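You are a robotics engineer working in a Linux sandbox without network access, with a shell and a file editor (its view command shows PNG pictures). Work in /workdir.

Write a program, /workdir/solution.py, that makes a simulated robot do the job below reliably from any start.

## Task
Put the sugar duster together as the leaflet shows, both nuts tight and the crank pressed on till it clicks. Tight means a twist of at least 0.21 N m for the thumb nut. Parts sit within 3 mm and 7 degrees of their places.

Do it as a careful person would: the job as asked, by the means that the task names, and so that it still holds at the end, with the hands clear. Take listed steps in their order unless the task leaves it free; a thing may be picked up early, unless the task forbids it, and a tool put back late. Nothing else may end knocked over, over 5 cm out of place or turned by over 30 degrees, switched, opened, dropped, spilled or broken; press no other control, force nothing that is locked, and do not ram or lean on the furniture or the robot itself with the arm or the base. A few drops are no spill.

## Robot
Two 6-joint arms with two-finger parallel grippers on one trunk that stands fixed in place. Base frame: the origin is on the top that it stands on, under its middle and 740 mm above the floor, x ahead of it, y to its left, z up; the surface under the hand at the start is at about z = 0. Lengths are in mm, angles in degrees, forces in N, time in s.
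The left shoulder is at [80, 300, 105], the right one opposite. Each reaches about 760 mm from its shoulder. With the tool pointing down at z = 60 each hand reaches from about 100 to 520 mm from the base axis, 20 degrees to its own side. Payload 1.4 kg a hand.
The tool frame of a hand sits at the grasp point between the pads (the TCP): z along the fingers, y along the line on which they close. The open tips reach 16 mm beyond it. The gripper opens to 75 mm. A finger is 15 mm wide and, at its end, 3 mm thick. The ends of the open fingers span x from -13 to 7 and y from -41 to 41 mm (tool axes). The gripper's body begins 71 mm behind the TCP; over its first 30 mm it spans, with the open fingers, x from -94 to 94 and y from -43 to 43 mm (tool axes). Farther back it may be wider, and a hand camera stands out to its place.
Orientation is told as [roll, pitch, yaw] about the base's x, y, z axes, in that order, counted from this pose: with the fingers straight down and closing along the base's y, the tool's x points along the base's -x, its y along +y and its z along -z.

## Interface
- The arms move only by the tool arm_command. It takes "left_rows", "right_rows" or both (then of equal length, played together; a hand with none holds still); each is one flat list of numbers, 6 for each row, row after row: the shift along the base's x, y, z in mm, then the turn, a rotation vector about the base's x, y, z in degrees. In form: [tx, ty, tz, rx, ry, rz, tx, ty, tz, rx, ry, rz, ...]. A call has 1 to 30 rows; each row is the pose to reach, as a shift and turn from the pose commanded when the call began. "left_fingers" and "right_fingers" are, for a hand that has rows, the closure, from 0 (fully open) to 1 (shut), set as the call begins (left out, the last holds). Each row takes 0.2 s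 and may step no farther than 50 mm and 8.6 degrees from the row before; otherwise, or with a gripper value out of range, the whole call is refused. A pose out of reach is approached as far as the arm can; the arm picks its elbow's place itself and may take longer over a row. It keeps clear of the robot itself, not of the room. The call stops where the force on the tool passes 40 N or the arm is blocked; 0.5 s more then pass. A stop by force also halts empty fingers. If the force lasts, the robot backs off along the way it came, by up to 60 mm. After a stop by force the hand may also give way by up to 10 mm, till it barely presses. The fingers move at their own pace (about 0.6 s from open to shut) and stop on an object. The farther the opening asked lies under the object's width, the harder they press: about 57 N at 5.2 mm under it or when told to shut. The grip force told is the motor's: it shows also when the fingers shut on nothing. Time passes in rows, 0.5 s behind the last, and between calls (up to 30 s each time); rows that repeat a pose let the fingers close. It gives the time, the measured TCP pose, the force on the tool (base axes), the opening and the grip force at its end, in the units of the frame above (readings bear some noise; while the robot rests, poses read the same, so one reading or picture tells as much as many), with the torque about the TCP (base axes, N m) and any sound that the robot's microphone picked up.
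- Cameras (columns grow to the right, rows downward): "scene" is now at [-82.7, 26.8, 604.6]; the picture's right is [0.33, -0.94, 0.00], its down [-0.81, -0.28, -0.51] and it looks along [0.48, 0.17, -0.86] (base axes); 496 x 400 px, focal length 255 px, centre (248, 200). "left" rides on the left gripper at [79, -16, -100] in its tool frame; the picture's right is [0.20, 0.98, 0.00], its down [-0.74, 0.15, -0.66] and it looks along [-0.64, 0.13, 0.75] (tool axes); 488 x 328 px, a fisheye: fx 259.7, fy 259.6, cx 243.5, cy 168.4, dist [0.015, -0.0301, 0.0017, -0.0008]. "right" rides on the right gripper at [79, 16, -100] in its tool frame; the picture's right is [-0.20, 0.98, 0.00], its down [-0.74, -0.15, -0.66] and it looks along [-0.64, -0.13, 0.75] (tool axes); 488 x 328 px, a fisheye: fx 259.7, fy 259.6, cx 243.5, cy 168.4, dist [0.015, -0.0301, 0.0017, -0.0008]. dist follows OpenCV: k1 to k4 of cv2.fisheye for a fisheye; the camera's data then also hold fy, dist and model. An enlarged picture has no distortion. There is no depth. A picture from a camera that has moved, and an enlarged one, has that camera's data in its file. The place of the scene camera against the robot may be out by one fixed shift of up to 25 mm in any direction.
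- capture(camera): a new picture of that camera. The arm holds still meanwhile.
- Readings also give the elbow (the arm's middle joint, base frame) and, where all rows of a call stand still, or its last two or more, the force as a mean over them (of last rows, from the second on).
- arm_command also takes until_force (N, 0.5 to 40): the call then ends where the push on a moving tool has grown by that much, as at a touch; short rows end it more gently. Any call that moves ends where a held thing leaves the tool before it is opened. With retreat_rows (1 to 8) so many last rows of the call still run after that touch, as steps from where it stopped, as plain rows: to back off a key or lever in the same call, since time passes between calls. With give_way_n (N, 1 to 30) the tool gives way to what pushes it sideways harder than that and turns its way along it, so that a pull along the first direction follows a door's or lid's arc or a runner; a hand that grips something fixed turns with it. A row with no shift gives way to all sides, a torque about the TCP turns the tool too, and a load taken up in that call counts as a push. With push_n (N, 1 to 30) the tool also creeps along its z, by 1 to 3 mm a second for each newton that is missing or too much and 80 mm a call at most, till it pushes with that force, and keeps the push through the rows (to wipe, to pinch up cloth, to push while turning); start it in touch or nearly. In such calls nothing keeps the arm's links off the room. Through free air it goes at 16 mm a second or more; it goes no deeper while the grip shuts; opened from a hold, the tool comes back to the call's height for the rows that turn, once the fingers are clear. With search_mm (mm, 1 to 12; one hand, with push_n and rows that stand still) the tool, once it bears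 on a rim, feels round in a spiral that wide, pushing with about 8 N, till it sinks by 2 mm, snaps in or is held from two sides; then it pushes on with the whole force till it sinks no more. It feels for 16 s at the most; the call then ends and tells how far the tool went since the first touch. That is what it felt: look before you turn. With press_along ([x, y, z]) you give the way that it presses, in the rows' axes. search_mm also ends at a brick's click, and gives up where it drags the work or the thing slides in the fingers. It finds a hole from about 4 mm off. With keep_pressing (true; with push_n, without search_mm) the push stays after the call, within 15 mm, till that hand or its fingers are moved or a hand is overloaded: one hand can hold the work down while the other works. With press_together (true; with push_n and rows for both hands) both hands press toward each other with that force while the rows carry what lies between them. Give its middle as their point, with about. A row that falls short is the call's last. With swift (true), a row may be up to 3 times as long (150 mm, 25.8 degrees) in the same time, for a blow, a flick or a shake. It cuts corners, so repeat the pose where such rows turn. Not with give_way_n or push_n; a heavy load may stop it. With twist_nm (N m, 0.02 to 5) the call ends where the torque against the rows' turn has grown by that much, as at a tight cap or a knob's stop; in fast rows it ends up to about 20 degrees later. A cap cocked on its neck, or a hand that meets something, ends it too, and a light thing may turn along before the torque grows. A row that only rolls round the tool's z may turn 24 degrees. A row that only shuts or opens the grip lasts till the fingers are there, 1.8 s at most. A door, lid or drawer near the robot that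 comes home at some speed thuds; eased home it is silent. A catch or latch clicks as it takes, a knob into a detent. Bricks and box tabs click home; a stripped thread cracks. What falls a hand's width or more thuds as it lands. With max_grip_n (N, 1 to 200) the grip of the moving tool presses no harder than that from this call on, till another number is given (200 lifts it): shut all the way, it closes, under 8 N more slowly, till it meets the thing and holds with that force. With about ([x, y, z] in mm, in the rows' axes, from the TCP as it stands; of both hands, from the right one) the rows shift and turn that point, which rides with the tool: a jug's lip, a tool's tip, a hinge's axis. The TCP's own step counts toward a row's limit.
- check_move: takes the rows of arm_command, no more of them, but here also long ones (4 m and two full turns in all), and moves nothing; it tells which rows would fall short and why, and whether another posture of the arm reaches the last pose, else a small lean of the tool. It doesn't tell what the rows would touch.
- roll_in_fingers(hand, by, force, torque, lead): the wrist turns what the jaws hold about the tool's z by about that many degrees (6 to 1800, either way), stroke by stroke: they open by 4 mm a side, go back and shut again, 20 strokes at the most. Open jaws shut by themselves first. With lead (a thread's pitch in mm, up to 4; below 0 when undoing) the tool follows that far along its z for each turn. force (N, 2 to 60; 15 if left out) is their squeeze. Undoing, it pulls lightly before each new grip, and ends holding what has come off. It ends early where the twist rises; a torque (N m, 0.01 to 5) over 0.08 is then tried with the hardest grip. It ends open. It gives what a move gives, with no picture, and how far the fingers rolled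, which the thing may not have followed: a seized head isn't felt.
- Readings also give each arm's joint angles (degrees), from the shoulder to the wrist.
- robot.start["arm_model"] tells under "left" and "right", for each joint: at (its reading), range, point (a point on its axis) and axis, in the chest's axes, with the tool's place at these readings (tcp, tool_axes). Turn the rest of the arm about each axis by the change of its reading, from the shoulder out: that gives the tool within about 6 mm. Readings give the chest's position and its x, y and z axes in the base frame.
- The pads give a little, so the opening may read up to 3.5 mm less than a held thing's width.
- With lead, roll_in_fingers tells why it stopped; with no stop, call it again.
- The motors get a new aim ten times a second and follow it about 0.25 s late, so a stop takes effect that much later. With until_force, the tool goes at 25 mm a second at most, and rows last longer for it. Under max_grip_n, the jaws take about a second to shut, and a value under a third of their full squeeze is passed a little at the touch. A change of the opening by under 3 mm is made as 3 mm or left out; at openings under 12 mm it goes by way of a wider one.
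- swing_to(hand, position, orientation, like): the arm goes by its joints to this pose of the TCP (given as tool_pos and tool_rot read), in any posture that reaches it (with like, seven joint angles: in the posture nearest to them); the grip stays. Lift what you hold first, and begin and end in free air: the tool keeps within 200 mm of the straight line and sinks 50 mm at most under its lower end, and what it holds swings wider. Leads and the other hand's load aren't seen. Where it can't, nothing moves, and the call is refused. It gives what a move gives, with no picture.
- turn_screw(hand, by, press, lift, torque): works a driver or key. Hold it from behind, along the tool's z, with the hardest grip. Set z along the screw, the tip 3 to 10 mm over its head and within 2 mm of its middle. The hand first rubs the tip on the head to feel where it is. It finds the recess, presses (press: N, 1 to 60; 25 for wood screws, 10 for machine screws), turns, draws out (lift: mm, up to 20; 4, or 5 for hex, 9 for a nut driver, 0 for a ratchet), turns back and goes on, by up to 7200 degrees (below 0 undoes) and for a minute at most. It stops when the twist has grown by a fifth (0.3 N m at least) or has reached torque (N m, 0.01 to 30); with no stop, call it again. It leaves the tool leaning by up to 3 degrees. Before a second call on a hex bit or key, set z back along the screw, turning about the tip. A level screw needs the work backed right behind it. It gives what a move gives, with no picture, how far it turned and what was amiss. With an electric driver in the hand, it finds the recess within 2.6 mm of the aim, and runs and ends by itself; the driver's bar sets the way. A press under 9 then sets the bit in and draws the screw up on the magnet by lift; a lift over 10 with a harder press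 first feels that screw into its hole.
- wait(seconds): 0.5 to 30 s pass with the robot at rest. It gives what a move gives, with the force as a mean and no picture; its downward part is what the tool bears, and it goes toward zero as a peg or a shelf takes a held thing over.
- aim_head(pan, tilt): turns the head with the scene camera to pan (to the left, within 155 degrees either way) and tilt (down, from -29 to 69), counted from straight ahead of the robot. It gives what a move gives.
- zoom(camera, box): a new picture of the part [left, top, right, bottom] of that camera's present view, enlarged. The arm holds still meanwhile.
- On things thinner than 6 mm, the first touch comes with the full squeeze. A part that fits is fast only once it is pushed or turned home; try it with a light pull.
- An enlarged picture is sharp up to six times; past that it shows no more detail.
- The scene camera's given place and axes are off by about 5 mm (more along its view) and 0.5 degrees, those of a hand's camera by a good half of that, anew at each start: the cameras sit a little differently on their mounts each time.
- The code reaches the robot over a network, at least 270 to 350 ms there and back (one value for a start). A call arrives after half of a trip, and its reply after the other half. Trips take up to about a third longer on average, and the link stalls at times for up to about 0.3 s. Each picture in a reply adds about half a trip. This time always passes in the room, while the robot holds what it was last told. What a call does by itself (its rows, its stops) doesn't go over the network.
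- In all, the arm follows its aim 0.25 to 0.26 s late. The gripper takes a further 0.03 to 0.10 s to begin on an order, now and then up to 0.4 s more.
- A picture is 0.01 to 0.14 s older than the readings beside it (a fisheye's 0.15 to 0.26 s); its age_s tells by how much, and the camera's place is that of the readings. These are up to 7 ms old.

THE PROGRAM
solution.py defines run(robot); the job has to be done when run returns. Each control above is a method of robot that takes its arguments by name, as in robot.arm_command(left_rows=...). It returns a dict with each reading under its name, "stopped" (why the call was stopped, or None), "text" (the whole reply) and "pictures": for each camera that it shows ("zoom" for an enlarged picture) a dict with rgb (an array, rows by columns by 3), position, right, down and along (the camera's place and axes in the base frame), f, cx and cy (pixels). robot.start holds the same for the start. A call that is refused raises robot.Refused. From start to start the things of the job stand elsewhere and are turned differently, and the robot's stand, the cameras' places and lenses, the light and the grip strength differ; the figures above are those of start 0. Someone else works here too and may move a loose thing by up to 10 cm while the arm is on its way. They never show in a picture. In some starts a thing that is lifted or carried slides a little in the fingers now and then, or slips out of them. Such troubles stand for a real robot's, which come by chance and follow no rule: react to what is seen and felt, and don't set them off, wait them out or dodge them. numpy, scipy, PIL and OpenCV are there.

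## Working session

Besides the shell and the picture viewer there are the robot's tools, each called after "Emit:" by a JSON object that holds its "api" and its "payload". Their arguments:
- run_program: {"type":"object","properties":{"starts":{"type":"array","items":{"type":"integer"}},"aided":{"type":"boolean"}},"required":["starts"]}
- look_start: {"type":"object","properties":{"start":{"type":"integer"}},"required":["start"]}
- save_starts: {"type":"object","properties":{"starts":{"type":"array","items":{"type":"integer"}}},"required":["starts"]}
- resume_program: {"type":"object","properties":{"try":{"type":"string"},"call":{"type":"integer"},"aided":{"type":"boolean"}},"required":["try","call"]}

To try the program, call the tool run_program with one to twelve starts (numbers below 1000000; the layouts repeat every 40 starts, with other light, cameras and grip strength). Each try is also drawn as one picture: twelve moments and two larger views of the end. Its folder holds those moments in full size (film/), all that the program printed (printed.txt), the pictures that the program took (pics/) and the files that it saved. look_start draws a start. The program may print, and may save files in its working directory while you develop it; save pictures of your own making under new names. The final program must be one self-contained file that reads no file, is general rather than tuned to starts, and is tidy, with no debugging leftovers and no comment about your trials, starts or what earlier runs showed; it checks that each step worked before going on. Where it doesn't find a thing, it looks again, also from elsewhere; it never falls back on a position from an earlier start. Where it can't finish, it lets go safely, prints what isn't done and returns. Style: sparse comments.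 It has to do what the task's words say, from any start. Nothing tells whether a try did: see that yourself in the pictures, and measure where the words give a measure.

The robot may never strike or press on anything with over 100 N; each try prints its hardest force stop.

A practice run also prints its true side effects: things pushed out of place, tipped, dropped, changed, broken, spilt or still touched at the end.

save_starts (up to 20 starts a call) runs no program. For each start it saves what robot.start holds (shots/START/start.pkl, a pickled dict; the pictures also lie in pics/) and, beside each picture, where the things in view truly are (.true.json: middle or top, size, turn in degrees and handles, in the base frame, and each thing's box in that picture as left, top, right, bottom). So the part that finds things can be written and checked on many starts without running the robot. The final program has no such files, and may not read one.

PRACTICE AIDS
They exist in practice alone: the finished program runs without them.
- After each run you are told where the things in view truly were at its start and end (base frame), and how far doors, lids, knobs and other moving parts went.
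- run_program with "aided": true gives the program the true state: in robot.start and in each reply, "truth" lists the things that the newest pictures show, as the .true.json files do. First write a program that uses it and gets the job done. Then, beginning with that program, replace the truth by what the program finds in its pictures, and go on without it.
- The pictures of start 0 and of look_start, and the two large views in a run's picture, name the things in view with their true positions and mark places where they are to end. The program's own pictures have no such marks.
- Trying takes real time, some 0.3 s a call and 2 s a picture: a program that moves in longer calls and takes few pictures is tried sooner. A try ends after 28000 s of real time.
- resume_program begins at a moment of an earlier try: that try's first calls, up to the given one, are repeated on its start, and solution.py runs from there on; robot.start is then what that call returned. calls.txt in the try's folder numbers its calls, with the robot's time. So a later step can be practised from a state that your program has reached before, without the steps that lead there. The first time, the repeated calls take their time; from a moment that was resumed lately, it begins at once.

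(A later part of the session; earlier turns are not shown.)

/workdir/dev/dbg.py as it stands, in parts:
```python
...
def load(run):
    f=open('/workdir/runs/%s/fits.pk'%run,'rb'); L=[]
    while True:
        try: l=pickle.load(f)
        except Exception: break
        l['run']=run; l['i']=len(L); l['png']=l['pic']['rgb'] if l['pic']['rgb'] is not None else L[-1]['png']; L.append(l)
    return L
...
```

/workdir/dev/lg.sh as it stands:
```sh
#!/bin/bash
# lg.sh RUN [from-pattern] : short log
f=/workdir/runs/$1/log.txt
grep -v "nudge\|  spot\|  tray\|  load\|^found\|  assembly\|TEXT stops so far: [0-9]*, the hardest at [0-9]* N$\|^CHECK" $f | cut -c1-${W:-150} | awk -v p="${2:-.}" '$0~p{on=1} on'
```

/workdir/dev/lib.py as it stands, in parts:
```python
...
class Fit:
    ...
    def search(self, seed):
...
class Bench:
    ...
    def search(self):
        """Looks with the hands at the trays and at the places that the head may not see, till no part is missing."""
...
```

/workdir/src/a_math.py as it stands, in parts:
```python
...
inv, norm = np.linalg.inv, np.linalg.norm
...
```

```bash
cd /workdir; cat > /tmp/n1.py <<'E'
import pickle,numpy as np
np.set_printoptions(precision=2,suppress=True,linewidth=200)
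D=pickle.load(open('/tmp/fr2.pkl','rb')); print(D[0].keys(),len(D))
import collections; print(collections.Counter(d.get('cls',d.get('c')) for d in D))
E
python3 /tmp/n1.py
```

```text
dict_keys(['run', 'hand', 'q', 'q0', 'lag', 'aims', 'hold', 'tau', 'tag', 't', 'opening', 'sag', 'F', 'learn', 'cls']) 14611
Counter({None: 8805, 'nudge': 2762, 'slide': 1714, 'travel': 1330})
```

```bash
cd /workdir; cat > /tmp/n1.py <<'E'
import pickle,numpy as np
np.set_printoptions(precision=2,suppress=True,linewidth=200)
D=pickle.load(open('/tmp/fr2.pkl','rb'))
def model(t):
    bias=np.array([0,0,.5,0,0,0])+np.array([0,-.03,-.125,-.12,-.65,0])*t
    band=np.array([.36,.3,.3,.5,.58,.6])+np.array([0,.12,.11,.42,.85,0])*np.abs(t)
    return bias,band
N=[d for d in D if d['cls']=='nudge' and d['learn']]
print(len(N), N[0]['aims'].shape)
tau=np.array([d['tau'] for d in N]); print('tau pct',np.percentile(tau,[5,50,95],axis=0))
for j in range(6):
    rows=[]
    for d in N:
        if len(d['aims'])!=4: continue
        bias,band=model(d['tau']); a1=(d['aims'][1]-d['q0']-bias)[j]; a2=(d['aims'][2]-d['q0']-bias)[j]; got=(d['q']-d['q0'])[j]
        used=abs((d['aims'][2]-d['q0']-d['sag'])[j])>1e-6
        w=np.sign(a2)
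        rows.append((used,w*a1,w*a2,w*got,band[j],w))
    R=np.array(rows); U=R[R[:,0]>0]
    print('J%d'%(j+1),'unused moves rms %.3f'%R[R[:,0]==0,3].std(),'n',len(U),'band',np.percentile(U[:,4],[5,50,95]))
    x=U[:,2]-U[:,4]  # expected step
    for lo,hi in ((-1,0),(0,.1),(.1,.2),(.2,.3),(.3,.45),(.45,.6),(.6,.9),(.9,1.5),(1.5,9)):
        m=(x>=lo)&(x<hi)
        if m.sum()>5:
            g=U[m,3]; mv=g>.06
            print('   %.2f-%.2f n%4d kick %.2f moved %.0f%%  got-exp(moved) %.2f +- %.2f'%(lo,hi,m.sum(),(U[m,1]-U[m,4]).mean(),100*mv.mean(),(g-x[m])[mv].mean() if mv.any() else 0,(g-x[m])[mv].std() if mv.any() else 0))
E
python3 /tmp/n1.py
```

```text
2762 (4, 6)
tau pct [[ 0.    2.93  4.95  0.19 -0.16 -0.  ]
 [ 0.    6.95  5.36  0.59 -0.    0.  ]
 [ 0.   11.22  5.88  1.02  0.13  0.  ]]
J1 unused moves rms 0.081 n 102 band [0.36 0.36 0.36]
   0.00-0.10 n   7 kick -0.05 moved 100%  got-exp(moved) 0.12 +- 0.04
   0.10-0.20 n   6 kick 0.03 moved 83%  got-exp(moved) 0.05 +- 0.08
   0.20-0.30 n  12 kick 0.07 moved 100%  got-exp(moved) 0.01 +- 0.09
   0.30-0.45 n  25 kick 0.14 moved 100%  got-exp(moved) -0.05 +- 0.14
   0.45-0.60 n  18 kick 0.31 moved 100%  got-exp(moved) -0.06 +- 0.12
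   0.60-0.90 n  20 kick 0.41 moved 100%  got-exp(moved) -0.12 +- 0.21
   0.90-1.50 n  10 kick 0.63 moved 100%  got-exp(moved) -0.29 +- 0.38
J2 unused moves rms 0.129 n 246 band [0.71 1.09 1.42]
   0.10-0.20 n   8 kick 0.01 moved 88%  got-exp(moved) 0.28 +- 0.13
   0.30-0.45 n  26 kick 0.18 moved 100%  got-exp(moved) 0.22 +- 0.22
   0.45-0.60 n  37 kick 0.30 moved 97%  got-exp(moved) 0.08 +- 0.17
   0.60-0.90 n  90 kick 0.42 moved 99%  got-exp(moved) 0.02 +- 0.20
   0.90-1.50 n  55 kick 0.69 moved 100%  got-exp(moved) 0.04 +- 0.25
   1.50-9.00 n  25 kick 1.87 moved 100%  got-exp(moved) -1.10 +- 1.40
J3 unused moves rms 0.090 n 1442 band [0.85 0.89 0.94]
   -1.00-0.00 n  46 kick -0.39 moved 70%  got-exp(moved) 0.55 +- 0.31
   0.00-0.10 n  30 kick -0.15 moved 80%  got-exp(moved) 0.30 +- 0.22
   0.10-0.20 n  34 kick 0.01 moved 82%  got-exp(moved) 0.27 +- 0.30
   0.20-0.30 n  47 kick 0.02 moved 83%  got-exp(moved) 0.25 +- 0.30
   0.30-0.45 n 101 kick 0.12 moved 91%  got-exp(moved) 0.18 +- 0.31
   0.45-0.60 n 101 kick 0.17 moved 97%  got-exp(moved) 0.12 +- 0.32
   0.60-0.90 n 271 kick 0.32 moved 99%  got-exp(moved) 0.04 +- 0.31
   0.90-1.50 n 441 kick 0.58 moved 99%  got-exp(moved) -0.03 +- 0.33
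   1.50-9.00 n 370 kick 1.31 moved 99%  got-exp(moved) -0.44 +- 1.00
J4 unused moves rms 0.155 n 1826 band [0.62 0.76 0.93]
   -1.00-0.00 n 121 kick -0.29 moved 54%  got-exp(moved) 0.43 +- 0.23
   0.00-0.10 n  57 kick -0.03 moved 65%  got-exp(moved) 0.22 +- 0.16
   0.10-0.20 n  89 kick 0.05 moved 79%  got-exp(moved) 0.16 +- 0.16
   0.20-0.30 n 106 kick 0.13 moved 85%  got-exp(moved) 0.08 +- 0.23
   0.30-0.45 n 152 kick 0.22 moved 86%  got-exp(moved) 0.05 +- 0.35
   0.45-0.60 n 140 kick 0.31 moved 89%  got-exp(moved) 0.02 +- 0.34
   0.60-0.90 n 266 kick 0.42 moved 94%  got-exp(moved) -0.05 +- 0.29
   0.90-1.50 n 470 kick 0.65 moved 97%  got-exp(moved) -0.11 +- 0.34
   1.50-9.00 n 421 kick 1.30 moved 94%  got-exp(moved) -0.32 +- 0.71
J5 unused moves rms 0.070 n 1003 band [0.58 0.63 0.77]
   -1.00-0.00 n  39 kick -0.23 moved 79%  got-exp(moved) 0.52 +- 0.19
   0.00-0.10 n  43 kick 0.04 moved 86%  got-exp(moved) 0.16 +- 0.15
   0.10-0.20 n  80 kick 0.14 moved 90%  got-exp(moved) 0.09 +- 0.15
   0.20-0.30 n 120 kick 0.22 moved 91%  got-exp(moved) 0.03 +- 0.17
   0.30-0.45 n 207 kick 0.32 moved 95%  got-exp(moved) -0.05 +- 0.17
   0.45-0.60 n 179 kick 0.36 moved 99%  got-exp(moved) -0.07 +- 0.19
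   0.60-0.90 n 192 kick 0.44 moved 98%  got-exp(moved) -0.10 +- 0.19
   0.90-1.50 n 120 kick 0.66 moved 98%  got-exp(moved) -0.19 +- 0.30
   1.50-9.00 n  23 kick 1.19 moved 96%  got-exp(moved) -0.37 +- 0.49
J6 unused moves rms 0.055 n 1529 band [0.6 0.6 0.6]
   -1.00-0.00 n  35 kick -0.21 moved 86%  got-exp(moved) 0.40 +- 0.20
   0.00-0.10 n  60 kick -0.02 moved 88%  got-exp(moved) 0.19 +- 0.20
   0.10-0.20 n 115 kick 0.09 moved 91%  got-exp(moved) 0.06 +- 0.13
   0.20-0.30 n 165 kick 0.15 moved 93%  got-exp(moved) 0.02 +- 0.16
   0.30-0.45 n 290 kick 0.23 moved 97%  got-exp(moved) -0.01 +- 0.16
   0.45-0.60 n 220 kick 0.28 moved 99%  got-exp(moved) -0.04 +- 0.19
   0.60-0.90 n 279 kick 0.38 moved 100%  got-exp(moved) -0.08 +- 0.20
   0.90-1.50 n 222 kick 0.55 moved 100%  got-exp(moved) -0.09 +- 0.22
   1.50-9.00 n 143 kick 1.00 moved 99%  got-exp(moved) -0.10 +- 0.21
```

```bash
cd /workdir; cat > /tmp/n2.py <<'E'
exec(open('/tmp/n1.py').read().split("N=[d")[0])
import collections
for j in range(6):
    R=[]
    for i,d in enumerate(D):
        if d['cls'] not in('nudge','slide') or not d['learn']: continue
        bias,band=model(d['tau']); got=(d['q']-d['q0'])[j]
        if abs(got)<.25: continue
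        if d['cls']=='slide':
            a=d['aims'][:,j]; st=np.diff(a); st=st[np.abs(st)>1e-6]
            if abs(got)<1 or len(st)<2 or (np.sign(st[-2:])!=np.sign(got)).any(): continue
        w=np.sign(got); r=d['lag'][j]-bias[j]-w*band[j]
        if abs(r)>1.2: continue
        R.append((hash(d['run']+d['hand'])%100000,d['t'],d['q'][j],w,r,d['cls']=='nudge',abs(got),band[j],d['hold']))
    R=np.array(R); print('J%d n %d rms %.2f'%(j+1,len(R),R[:,4].std()),end=' ')
    # per arm effects
    e=R[:,4].copy(); sc=[];bi=[]
    for k in set(R[:,0]):
        m=R[:,0]==k
        if m.sum()>12:
            A=np.c_[np.ones(m.sum()),R[m,3]*R[m,7]]; c=np.linalg.lstsq(A,R[m,4],rcond=None)[0]; e[m]-=A@c; bi.append(c[0]); sc.append(c[1])
    print('per-arm bias sd %.2f scale sd %.2f -> rms %.2f'%(np.std(bi),np.std(sc),e.std()))
    for name,sel in (('same way',1),('opp way',-1)):
        s=''
        for lo,hi in((0,.5),(.5,1),(1,2),(2,4),(4,8),(8,20)):
            P=[(R[a,4],R[b,4]) for a in range(len(R)) for b in range(a+1,min(a+8,len(R))) if R[a,0]==R[b,0] and R[a,3]*R[b,3]==sel and lo<=abs(R[a,2]-R[b,2])<hi and R[b,1]-R[a,1]<40]
            s+=' %g-%g: %s'%(lo,hi,'%.2f(%d)'%(np.corrcoef(np.array(P).T)[0,1],len(P)) if len(P)>15 else '-')
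        print('    ',name,s)
    print('     nudge wr %.2f slide wr %.2f'%((R[:,3]*R[:,4])[R[:,5]>0].mean(),(R[:,3]*R[:,4])[R[:,5]==0].mean()))
E
python3 /tmp/n2.py
```

```text
J1 n 167 rms 0.30 per-arm bias sd 0.00 scale sd 0.00 -> rms 0.30
     same way  0-0.5: - 0.5-1: - 1-2: - 2-4: - 4-8: - 8-20: -
     opp way  0-0.5: - 0.5-1: - 1-2: - 2-4: - 4-8: - 8-20: -
     nudge wr -0.09 slide wr -0.02
J2 n 1135 rms 0.25 per-arm bias sd 0.11 scale sd 0.04 -> rms 0.23
     same way  0-0.5: 0.30(145) 0.5-1: 0.28(138) 1-2: 0.29(114) 2-4: 0.27(70) 4-8: 0.07(49) 8-20: 0.09(146)
     opp way  0-0.5: 0.16(47) 0.5-1: 0.04(63) 1-2: 0.10(175) 2-4: 0.25(226) 4-8: 0.36(91) 8-20: 0.06(178)
     nudge wr -0.10 slide wr -0.01
J3 n 2785 rms 0.34 per-arm bias sd 0.15 scale sd 0.07 -> rms 0.31
     same way  0-0.5: 0.40(249) 0.5-1: 0.39(479) 1-2: 0.35(793) 2-4: 0.28(869) 4-8: 0.22(745) 8-20: 0.13(1425)
     opp way  0-0.5: 0.20(259) 0.5-1: 0.26(270) 1-2: 0.29(433) 2-4: 0.16(546) 4-8: 0.15(973) 8-20: 0.21(994)
     nudge wr -0.05 slide wr 0.02
J4 n 2981 rms 0.32 per-arm bias sd 0.12 scale sd 0.11 -> rms 0.29
     same way  0-0.5: 0.56(408) 0.5-1: 0.44(600) 1-2: 0.31(935) 2-4: 0.23(884) 4-8: 0.20(1271) 8-20: 0.18(1593)
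     opp way  0-0.5: 0.39(463) 0.5-1: 0.27(344) 1-2: 0.22(547) 2-4: 0.05(625) 4-8: 0.12(1416) 8-20: 0.13(1200)
     nudge wr 0.03 slide wr 0.00
J5 n 803 rms 0.23 per-arm bias sd 0.11 scale sd 0.15 -> rms 0.20
     same way  0-0.5: 0.64(278) 0.5-1: 0.59(186) 1-2: 0.41(87) 2-4: 0.42(36) 4-8: 0.61(36) 8-20: 0.11(109)
     opp way  0-0.5: 0.62(114) 0.5-1: 0.10(91) 1-2: 0.33(92) 2-4: 0.18(50) 4-8: 0.65(36) 8-20: 0.21(94)
     nudge wr 0.01 slide wr 0.01
J6 n 1293 rms 0.20 per-arm bias sd 0.08 scale sd 0.12 -> rms 0.18
     same way  0-0.5: 0.57(330) 0.5-1: 0.50(307) 1-2: 0.48(213) 2-4: 0.47(126) 4-8: 0.24(169) 8-20: 0.15(157)
     opp way  0-0.5: 0.42(214) 0.5-1: 0.34(233) 1-2: 0.31(300) 2-4: 0.26(186) 4-8: -0.12(168) 8-20: 0.21(150)
     nudge wr -0.00 slide wr 0.02
```

```bash
cd /workdir; cat > /tmp/n3.py <<'E'
exec(open('/tmp/n1.py').read().split("N=[d")[0])
for j in range(6):
    R=[]
    for p,d in zip(D,D[1:]):
        if d['cls']!='nudge' or not d['learn'] or len(d['aims'])!=4 or p['run']!=d['run'] or p['hand']!=d['hand']: continue
        if abs((d['aims'][2]-d['q0']-d['sag'])[j])>1e-6: continue
        bias,band=model(d['tau']); prev=(p['q']-p['q0'])[j]; got=(d['q']-d['q0'])[j]
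        R.append((prev,got,(d['aims'][2]-d['q0']-bias)[j]/band[j],p['cls']=='nudge',np.abs(d['q']-d['q0'])[1:4].max(),(p['lag']-bias)[j]/band[j]))
    R=np.array(R); s='J%d'%(j+1)
    for name,m in(('prev still',np.abs(R[:,0])<.1),('prev nudged',(np.abs(R[:,0])>.2)&(R[:,3]>0)),('prev slid',(np.abs(R[:,0])>.2)&(R[:,3]==0))):
        if m.sum()>5: s+='  %s n%d along %.2f sd %.2f p90 %.2f'%(name,m.sum(),(R[m,1]*np.sign(R[m,0])).mean(),R[m,1].std(),np.percentile(np.abs(R[m,1]),90))
    print(s); print('    by offset/band:',' '.join('%.1f:%.2f+-%.2f(%d)'%(lo,R[m,1].mean(),R[m,1].std(),m.sum()) for lo in np.arange(-1.2,1.2,.3) for m in [(R[:,2]>=lo)&(R[:,2]<lo+.3)] if m.sum()>5))
E
python3 /tmp/n3.py
```

```text
J1  prev still n1433 along -0.00 sd 0.08 p90 0.13  prev nudged n97 along -0.01 sd 0.09 p90 0.14  prev slid n592 along -0.05 sd 0.09 p90 0.17
    by offset/band: -1.2:-0.07+-0.09(68) -0.9:-0.05+-0.08(235) -0.6:-0.04+-0.08(487) -0.3:-0.02+-0.07(651) 0.0:0.01+-0.08(601) 0.3:0.02+-0.08(321) 0.6:0.03+-0.09(183) 0.9:0.06+-0.09(105)
J2  prev still n1411 along -0.00 sd 0.04 p90 0.05  prev nudged n144 along 0.12 sd 0.37 p90 0.88  prev slid n814 along -0.01 sd 0.12 p90 0.11
    by offset/band: -1.2:-0.05+-0.11(18) -0.9:-0.06+-0.20(130) -0.6:-0.02+-0.06(316) -0.3:-0.02+-0.07(914) 0.0:-0.01+-0.05(847) 0.3:0.01+-0.05(150) 0.6:0.04+-0.08(45) 0.9:-0.07+-0.31(19)
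J3  prev still n539 along -0.01 sd 0.05 p90 0.07  prev nudged n571 along 0.01 sd 0.09 p90 0.11  prev slid n145 along 0.04 sd 0.17 p90 0.17
    by offset/band: -1.2:-0.13+-0.31(22) -0.9:-0.03+-0.07(70) -0.6:-0.01+-0.07(132) -0.3:-0.01+-0.06(340) 0.0:0.01+-0.06(431) 0.3:0.02+-0.08(215) 0.6:0.03+-0.11(59) 0.9:0.03+-0.09(18)
J4  prev still n332 along -0.00 sd 0.04 p90 0.06  prev nudged n453 along 0.05 sd 0.19 p90 0.13  prev slid n104 along 0.05 sd 0.18 p90 0.22
    by offset/band: -1.2:-0.07+-0.11(21) -0.9:-0.08+-0.28(77) -0.6:-0.03+-0.08(199) -0.3:-0.02+-0.06(323) 0.0:-0.01+-0.07(216) 0.3:0.02+-0.13(58) 0.6:0.04+-0.09(7)
J5  prev still n811 along -0.00 sd 0.06 p90 0.10  prev nudged n238 along -0.06 sd 0.08 p90 0.11  prev slid n416 along -0.05 sd 0.08 p90 0.12
    by offset/band: -0.9:-0.03+-0.08(7) -0.6:-0.02+-0.07(170) -0.3:-0.00+-0.07(642) 0.0:0.01+-0.07(646) 0.3:0.02+-0.07(203) 0.6:0.01+-0.05(39) 0.9:0.00+-0.06(24)
J6  prev still n519 along -0.01 sd 0.04 p90 0.09  prev nudged n239 along -0.01 sd 0.07 p90 0.10  prev slid n325 along -0.02 sd 0.06 p90 0.10
    by offset/band: -0.9:-0.05+-0.07(11) -0.6:-0.01+-0.05(104) -0.3:-0.01+-0.06(433) 0.0:0.01+-0.05(503) 0.3:0.01+-0.05(112) 0.6:0.01+-0.08(39) 0.9:0.01+-0.11(11)
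```

```bash
cd /workdir; for s in 17 4; do W=125 dev/lg.sh 040_start$s "^bush" | grep -v "^  lid\|^  paddle\|at grip\|opening" | awk '/^crank/{exit}1' | sed 's/\] \[.*/]/' | head -48; done
```

```text
bush right cost 11.1 tilt 35 42 1513.8
  over gate [ 0.21  0.   -1.22 -0.16 -0.86  1.05]
  sink to 24 at 27.78 [  1.55   0.73 -27.78   0.09   0.09   0.05]
  sink to 24 at 24.50 [  1.04   0.26 -24.5   -0.19   0.79  -0.11]
  pushed 0 [ 3.11  2.81 -9.2   1.37 -2.86  0.17]
  sink to 24 at 21.89 [  1.83  -0.16 -21.89  -0.07   0.19  -0.32]
  over gate [ 0.41  0.2  -3.41  0.17 -0.85 -0.11]
  sink to 6.5 at 9.47 [-1.6  -0.65 -9.47 -0.7   1.46  0.13]
  pushed 0 [-2.18 -0.55 -8.85 -0.25  0.39  0.09]
  pushed 1.8 [-2.82 -0.67 -9.04 -0.13  0.52  0.22]
  pushed 2.8 [-3.83 -0.75 -9.11 -0.13  0.66  0.46]
  over gate [ 0.04  0.15 -4.23 -0.12 -0.89 -0.3 ]
  sink to 6.5 at 9.45 [-1.07 -0.94 -9.45 -0.79  1.25  0.05]
  pushed 0 [-1.2  -0.68 -8.62 -0.24  0.35  0.11]
  pushed 1.8 [-2.05 -0.96 -8.84 -0.26  0.44  0.22]
  pushed 2.8 [-3.61  0.2  -8.87  0.01  0.66  0.39]
  over gate [-0.09  0.03 -2.91 -0.05 -0.1   0.32]
  sink to 6.5 at 9.48 [-0.86 -1.34 -9.48 -0.85  1.46  0.11]
  pushed 0 [-1.11 -0.16 -8.7  -0.25  0.39  0.23]
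  pushed 1.8 [-2.03 -1.01 -8.97 -0.43  0.46  0.55]
  pushed 2.8 [-3.67 -1.18 -9.01 -0.26  0.7   0.62]
  over gate [ 0.07  0.11 -3.24  0.1  -0.46  0.42]
  sink to 6.5 at 9.86 [-1.06 -1.54 -9.86 -0.72  1.38  0.1 ]
  pushed 0 [-1.46 -0.82 -8.91 -0.25  0.45  0.26]
  pushed 1.8 [-2.3  -0.88 -9.04 -0.26  0.53  0.29]
  pushed 2.8 [-3.86 -1.4  -8.95 -0.16  0.7   0.32]
  over gate [ 0.01 -0.1  -2.86  0.56 -0.38 -0.05]
  sink to 6.5 at 3.30 [ 0.01  0.29 -3.3   0.11  0.35  0.09]
  sink to 2.5 at -0.31 [ 0.07  0.34  0.31 -0.17  0.67  0.18]
   TRUTH shaft bush [ 359. -177.  203.] 3.0 {'tilt': 0}
  bush 0.96/241 [ 1.38 -0.17 -0.14 -0.11 -0.22  0.  ]
  PLACED [-2.01  1.33 -0.14 -0.08 -0.23 15.  ]
DONE bush
bush right cost 9.8 tilt 31 42 1739.8
  over gate [ 0.1   0.05 -4.08  1.22  0.03 -1.17]
  sink to 24 at 21.95 [  0.32   0.85 -21.95   0.43  -0.3   -0.06]
  sink to 24 at 17.33 [ -0.06   0.88 -17.33   0.35  -0.36  -0.03]
  over gate [ 0.18  0.48 -3.06  0.37 -0.39  0.6 ]
  sink to 6.5 at 10.45 [ -0.62   0.19 -10.45  -0.98   1.32   0.2 ]
  pushed 0 [-0.21  0.15 -8.72 -0.3   0.24  0.26]
  sink to 6.5 at 10.63 [ -0.73  -0.01 -10.63  -0.98   1.23   0.18]
  pushed 1.8 [-0.7  -0.32 -9.09 -0.06  0.13  0.37]
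  sink to 6.5 at 10.67 [ -1.12   0.29 -10.67  -1.07   1.4    0.35]
  pushed 2.8 [-1.17 -0.15 -9.23 -0.16  0.08  0.64]
  sink to 6.5 at 10.41 [ -1.44   0.67 -10.41  -1.04   1.37   0.54]
   TRUTH stirring paddle [377. -39. 187.] 65.0 {'tilt': 2}
  over gate [-0.26  0.31 -3.5   0.21 -0.88  0.09]
  sink to 6.5 at 10.41 [  0.67  -1.17 -10.41  -1.19   0.89   0.29]
  pushed 0 [ 0.57 -0.65 -8.81 -0.51 -0.39  0.36]
  sink to 6.5 at 10.49 [  1.04  -1.39 -10.49  -1.35   1.1    0.22]
  pushed 1.8 [-0.99 -0.21 -9.37 -0.29  0.13  0.38]
  sink to 6.5 at 10.76 [ -0.67  -0.42 -10.76  -0.99   1.48   0.31]
  pushed 2.8 [-0.77 -0.13 -9.38 -0.27  0.03  0.46]
  sink to 6.5 at 10.63 [ -0.29  -0.8  -10.63  -0.83   1.37   0.15]
  over gate [ 0.17  0.36 -3.25  0.17 -1.11 -0.06]
  sink to 6.5 at 10.68 [  0.73  -1.03 -10.68  -1.05   0.59   0.11]
  pushed 0 [ 0.18  0.19 -8.85 -0.52 -0.28  0.19]
  sink to 6.5 at 10.60 [  0.52  -1.14 -10.6   -1.05   0.82   0.01]
  pushed 1.8 [-0.73 -0.91 -9.26 -0.28 -0.03  0.28]
  sink to 6.5 at 10.75 [ -1.09  -0.43 -10.75  -0.88   1.15   0.26]
  pushed 2.8 [-0.55 -0.36 -9.41 -0.22 -0.12  0.52]
  sink to 6.5 at 10.72 [ -0.63  -0.59 -10.72  -1.01   1.3    0.31]
  over gate [-0.18  0.13 -2.9   0.54 -0.87 -1.82]
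  sink to 6.5 at 10.59 [ -0.32  -1.02 -10.59  -0.91   0.74   0.04]
  pushed 0 [-0.46 -0.72 -8.79 -0.35 -0.24  0.08]
  sink to 6.5 at 10.61 [ -0.76  -1.08 -10.61  -1.05   0.96   0.06]
  pushed 1.8 [-1.79 -0.38 -9.23 -0.2   0.1   0.37]
  sink to 6.5 at 10.64 [ -1.46  -0.79 -10.64  -0.89   1.36   0.09]
  pushed 2.8 [-1.19 -0.71 -9.32 -0.2   0.05  0.48]
  sink to 6.5 at 10.67 [ -0.97  -1.07 -10.67  -0.98   1.46   0.31]
  over gate [-0.04  0.01 -5.39  0.41 -0.79  1.27]
  sink to 6.5 at 10.68 [ -0.37  -1.6  -10.68  -1.07   1.35   0.08]
  pushed 0 [-0.3  -1.32 -8.81 -0.2   0.21  0.12]
  sink to 6.5 at 10.71 [ -0.53  -1.93 -10.71  -1.04   1.24  -0.04]
  pushed 1.8 [-1.82 -1.19 -9.26 -0.25  0.15  0.27]
  sink to 6.5 at 10.71 [ -0.91  -2.06 -10.71  -1.     1.1   -0.03]
  pushed 2.8 [-1.92 -1.3  -9.2  -0.21  0.    0.67]
  sink to 6.5 at 10.65 [ -0.74  -2.36 -10.65  -0.95   1.18  -0.07]
   TRUTH hopper lid [376. -38. 195.] -29.0 {'tilt': 0}
  over gate [ 0.27  0.35 -3.01  0.69 -1.06 -0.95]
  sink to 6.5 at 10.69 [ -0.14  -0.57 -10.69  -0.86   1.    -0.24]
```

```bash
cd /workdir; grep -h "^TROUBLE" runs/034_*/log.txt runs/040_*/log.txt | sed 's/ [0-9.]*$//' | sort | uniq -c | sort -rn; grep -H "slipped\|left the tool\|thud" runs/0[234]*/log.txt | cut -c1-200 | head -20; for s in 5 16; do grep -B8 -A12 "TROUBLE" runs/040_start$s/log.txt | grep -v nudge | cut -c1-150 | head -24; done
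```

```text
     14 TROUBLE the column does not go in
     14 TROUBLE the bridge was not found
     10 TROUBLE the sieve cup was not found
      7 TROUBLE the crank is not where it was seen
      6 TROUBLE no hand can take the bridge to its place
      4 TROUBLE the bush has slipped
      4 TROUBLE the bridge is not where it was seen
      3 TROUBLE does not sit bridge
      2 TROUBLE the sieve cup is not where it was seen
      2 TROUBLE the bush does not go in
      2 TROUBLE the base is not where it was seen
      2 TROUBLE does not sit sieve cup
      1 TROUBLE the wire grid is not where it was seen
      1 TROUBLE the right arm stopped: stopped in row 5 (right hand): the held thing left the tool; the commanded pose is now the measured one
      1 TROUBLE the crank has slipped
      1 TROUBLE the bush was not caught
      1 TROUBLE the bush is not where it was seen
runs/021_start3/log.txt:<run_path>.Trouble: the left arm stopped: stopped in row 9 (left hand): the held thing left the tool; the commanded pose is now the measured one
runs/032_start2/log.txt:   TEXT stopped in row 4 (left hand): the held thing left the tool; the commanded pose is now the measured one
runs/032_start2/log.txt:TROUBLE the left arm stopped: stopped in row 4 (left hand): the held thing left the tool; the commanded pose is now the measured one 545.1
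runs/034_start10/log.txt:TROUBLE the crank has slipped 1491.0
runs/034_start9/log.txt:TROUBLE the bush has slipped 1846.2
runs/034_start9/log.txt:TROUBLE the bush has slipped 1854.3
runs/034_start9/log.txt:TROUBLE the bush has slipped 1863.7
runs/034_start9/log.txt:TROUBLE the bush has slipped 1871.6
runs/040_start5/log.txt:   TEXT stopped in row 5 (right hand): the held thing left the tool; the commanded pose is now the measured one
runs/040_start5/log.txt:TROUBLE the right arm stopped: stopped in row 5 (right hand): the held thing left the tool; the commanded pose is now the measured one 257.4
  at grip [-0.67 -0.52 -0.36 -0.51 -0.22 -0.25]
  opening 19.2 20
  load 0.88/645 [ 1.17 -0.16  0.08 -0.01 -0.1   0.  ]
   TEXT stopped in row 5 (right hand): the held thing left the tool; the commanded pose is now the measured one
TROUBLE the right arm stopped: stopped in row 5 (right hand): the held thing left the tool; the commanded pose is now the measured one 257.4
anchor False [ 0.12  0.19  0.2  -0.67 -0.03 -0.6 ] 271.6
   TRUTH catch pan [146.  73.  16.] -47.0 {'tilt': 0}
follow base 0.94/262 [-1.07  4.35 -1.16  0.17  0.03 -0.06]
found catch pan [138.22  72.92   2.53] 0.80/278
  spot catch pan 0.80/473 [ 2.41 -1.32  2.13  0.12  0.   -0.  ]
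  spot thumb nut 0.94/51 [ 3.04 -3.66  0.15  0.    0.   -0.  ]
  spot wire grid 0.75/338 [ 1.68 -2.04 -0.53 -0.03 -0.01  0.  ]
  spot thumb nut 0.80/54 [ 3.46  0.77  0.37 -0.    0.01  0.  ]
  tray 0.96/168 [ 1.12  1.1   0.3   0.   -0.    0.04]
catch pan right cost 1.2 tilt 15 38 287.6
  spot catch pan 0.86/759 [ 0.36 -0.33 -0.07  0.09  0.17  0.  ]
--
   TRUTH hopper tube [ 333. -195.  158.] 164.0 {'tilt': 1}
   TRUTH sieve cup [ 339. -192.  204.] 175.0 {'tilt': 22}
  assembly 0.60/800 [-1.36 -0.21  0.17  0.04 -0.03  0.28]
  sieve cup 0.14/295 [-3.04  5.54 -0.19  0.25 -0.27 -0.  ]
  PLACED [  -2.59   -0.9     0.     -0.     -0.   -105.  ]
  assembly 0.60/1384 [ 0.47  0.15  0.14  0.09  0.02 -0.12]
  sieve cup 0.09/344 [-3.57 -1.04 -0.63  0.12 -0.52  0.  ]
bush left cost 19.0 tilt 48 42 1449.3
  spot bush 0.77/418 [ 0.18  0.54  1.33 -0.23 -0.06  0.  ]
  at grip [-1.68  1.49 -6.15  0.8  -0.12  0.6 ]
  opening 0.0 24
TROUBLE the bush was not caught 1463.0
   TRUTH shaft bush [ 403. -256.   10.] -156.0 {'tilt': 0}
follow base 0.79/1052 [ 0.1   0.35 -0.26  0.05 -0.06 -0.59]
  spot bush 0.81/134 [ 0.12  3.88 -1.78  0.02  0.04  0.  ]
  tray 0.89/206 [-1.85  2.17 -0.22  0.    0.    0.06]
bush left cost 23.2 tilt 48 42 1489.3
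  spot bush 0.77/401 [ 2.61  1.24  1.62 -0.04  0.   -0.  ]
  at grip [-0.71  1.02 -2.    0.26  0.11  0.21]
  opening 21.9 24
```

```bash
cd /workdir; grep -A22 "left the tool" runs/032_start2/log.txt | grep -v nudge | cut -c1-130 | head -24; grep -B12 "left the tool" runs/032_start2/log.txt | grep cost;  grep -B12 "left the tool" runs/021_start3/log.txt | grep "cost\|opening"; grep -B8 -A14 "crank has slipped" runs/034_start10/log.txt | grep -v nudge | cut -c1-130; grep -h "  load" runs/034_*/log.txt runs/040_*/log.txt | python3 -c "
import sys,re,numpy as np
A=np.array([[float(x) for x in re.search(r'\[(.*)\]',l)[1].split()] for l in sys.stdin]); print(len(A),(np.linalg.norm(A[:,:3],axis=1)>4).sum(),(np.linalg.norm(A[:,3:5],axis=1)>4).sum())"
```

```text
   TEXT stopped in row 4 (left hand): the held thing left the tool; the commanded pose is now the measured one
TROUBLE the left arm stopped: stopped in row 4 (left hand): the held thing left the tool; the commanded pose is now the measured o
anchor [ 0.09  0.1   0.24 -0.44  0.03 -0.17] 560.1
   TRUTH thumb nut [335. 386.  11.] -106.0 {'tilt': 0}
follow base 0.82/1032 [-0.29 -0.73 -0.38  0.    0.04  0.33]
found thumb nut [335.64 385.71   2.47] 0.97/33
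  spot thumb nut 0.96/130 [ 0.6  -2.78  0.25  0.01 -0.   -0.  ]
  tray 1.00/128 [-0.01 -2.83  0.09 -0.   -0.   -0.3 ]
thumb nut left cost 11.7 tilt 15 46 576.8
  spot thumb nut 0.83/345 [ 0.44 -0.42  0.84  0.2   0.01 -0.  ]
  at grip [-0.02  0.13 -0.87 -0.53  0.21  0.  ]
  opening 26.0 28
  load 0.95/214 [-0.16  0.25 -0.03  0.01  0.14  0.  ]
  assembly 0.79/1522 [-0.24 -2.03 -0.08  0.1  -0.26 -0.  ]
  load 0.92/224 [ 0.13  0.06 -0.03 -0.01 -0.14 -0.  ]
  column 0.61/56 [-0.15 -0.32  0.03  0.04 -0.02 -0.  ]
  load 0.94/221 [ 0.09  0.   -0.12  0.03  0.   -0.  ]
  column 0.65/60 [ 0.11  0.39  0.04 -0.08  0.02 -0.02]
  over gate [-0.21  0.03 -1.68  0.05 -0.29 -0.57]
thumb nut left cost 9.0 tilt 15 46 526.6
  at grip [-0.47  0.86  1.19 -0.28  0.32 -0.2 ]
  opening 20.7 22
  load 0.61/186 [ 0.17  0.89  1.14 -1.06 -1.   -0.58]
  assembly 0.74/337 [-0.19  3.48  0.28 -0.04 -0.07  0.13]
  load 0.53/224 [ 0.07  0.02 -0.07 -0.06 -0.01 -0.1 ]
  load 0.53/152 [-0.13  0.02 -0.06 -0.29 -0.04 -0.06]
TROUBLE the crank has slipped 1491.0
  load 0.62/198 [ 0.17 -0.   -0.03 -0.12  0.04 -0.09]
  put down [ 0.09  1.55 -1.58  0.14  0.21 -0.01]
  spot crank 0.59/224 [-1.76 -0.43  0.91 -0.05 -0.06  0.2 ]
follow base 0.72/899 [-1.65 -3.02 -0.39  0.06  0.05 -1.06]
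  spot crank 0.64/154 [ 1.36 -1.57 -0.7  -0.   -0.06  0.12]
  tray 0.91/224 [ 1.16  3.08 -0.1   0.   -0.   -0.8 ]
crank right cost 8.6 tilt 48 40 1533.3
  spot crank 0.57/277 [-0.09  0.31 -0.52 -0.03 -0.13 -0.47]Traceback (most recent call last):
  File "<string>", line 3, in <module>
    A=np.array([[float(x) for x in re.search(r'\[(.*)\]',l)[1].split()] for l in sys.stdin]); print(len(A),(np.linalg.norm(A[:,:3],axis=1)>4).sum(),(np.linalg.norm(A[:,3:5],axis=1)>4).sum())
                                   ~~~~~~~~~~~~~~~~~~~~~~~~^^^
TypeError: 'NoneType' object is not subscriptable
```

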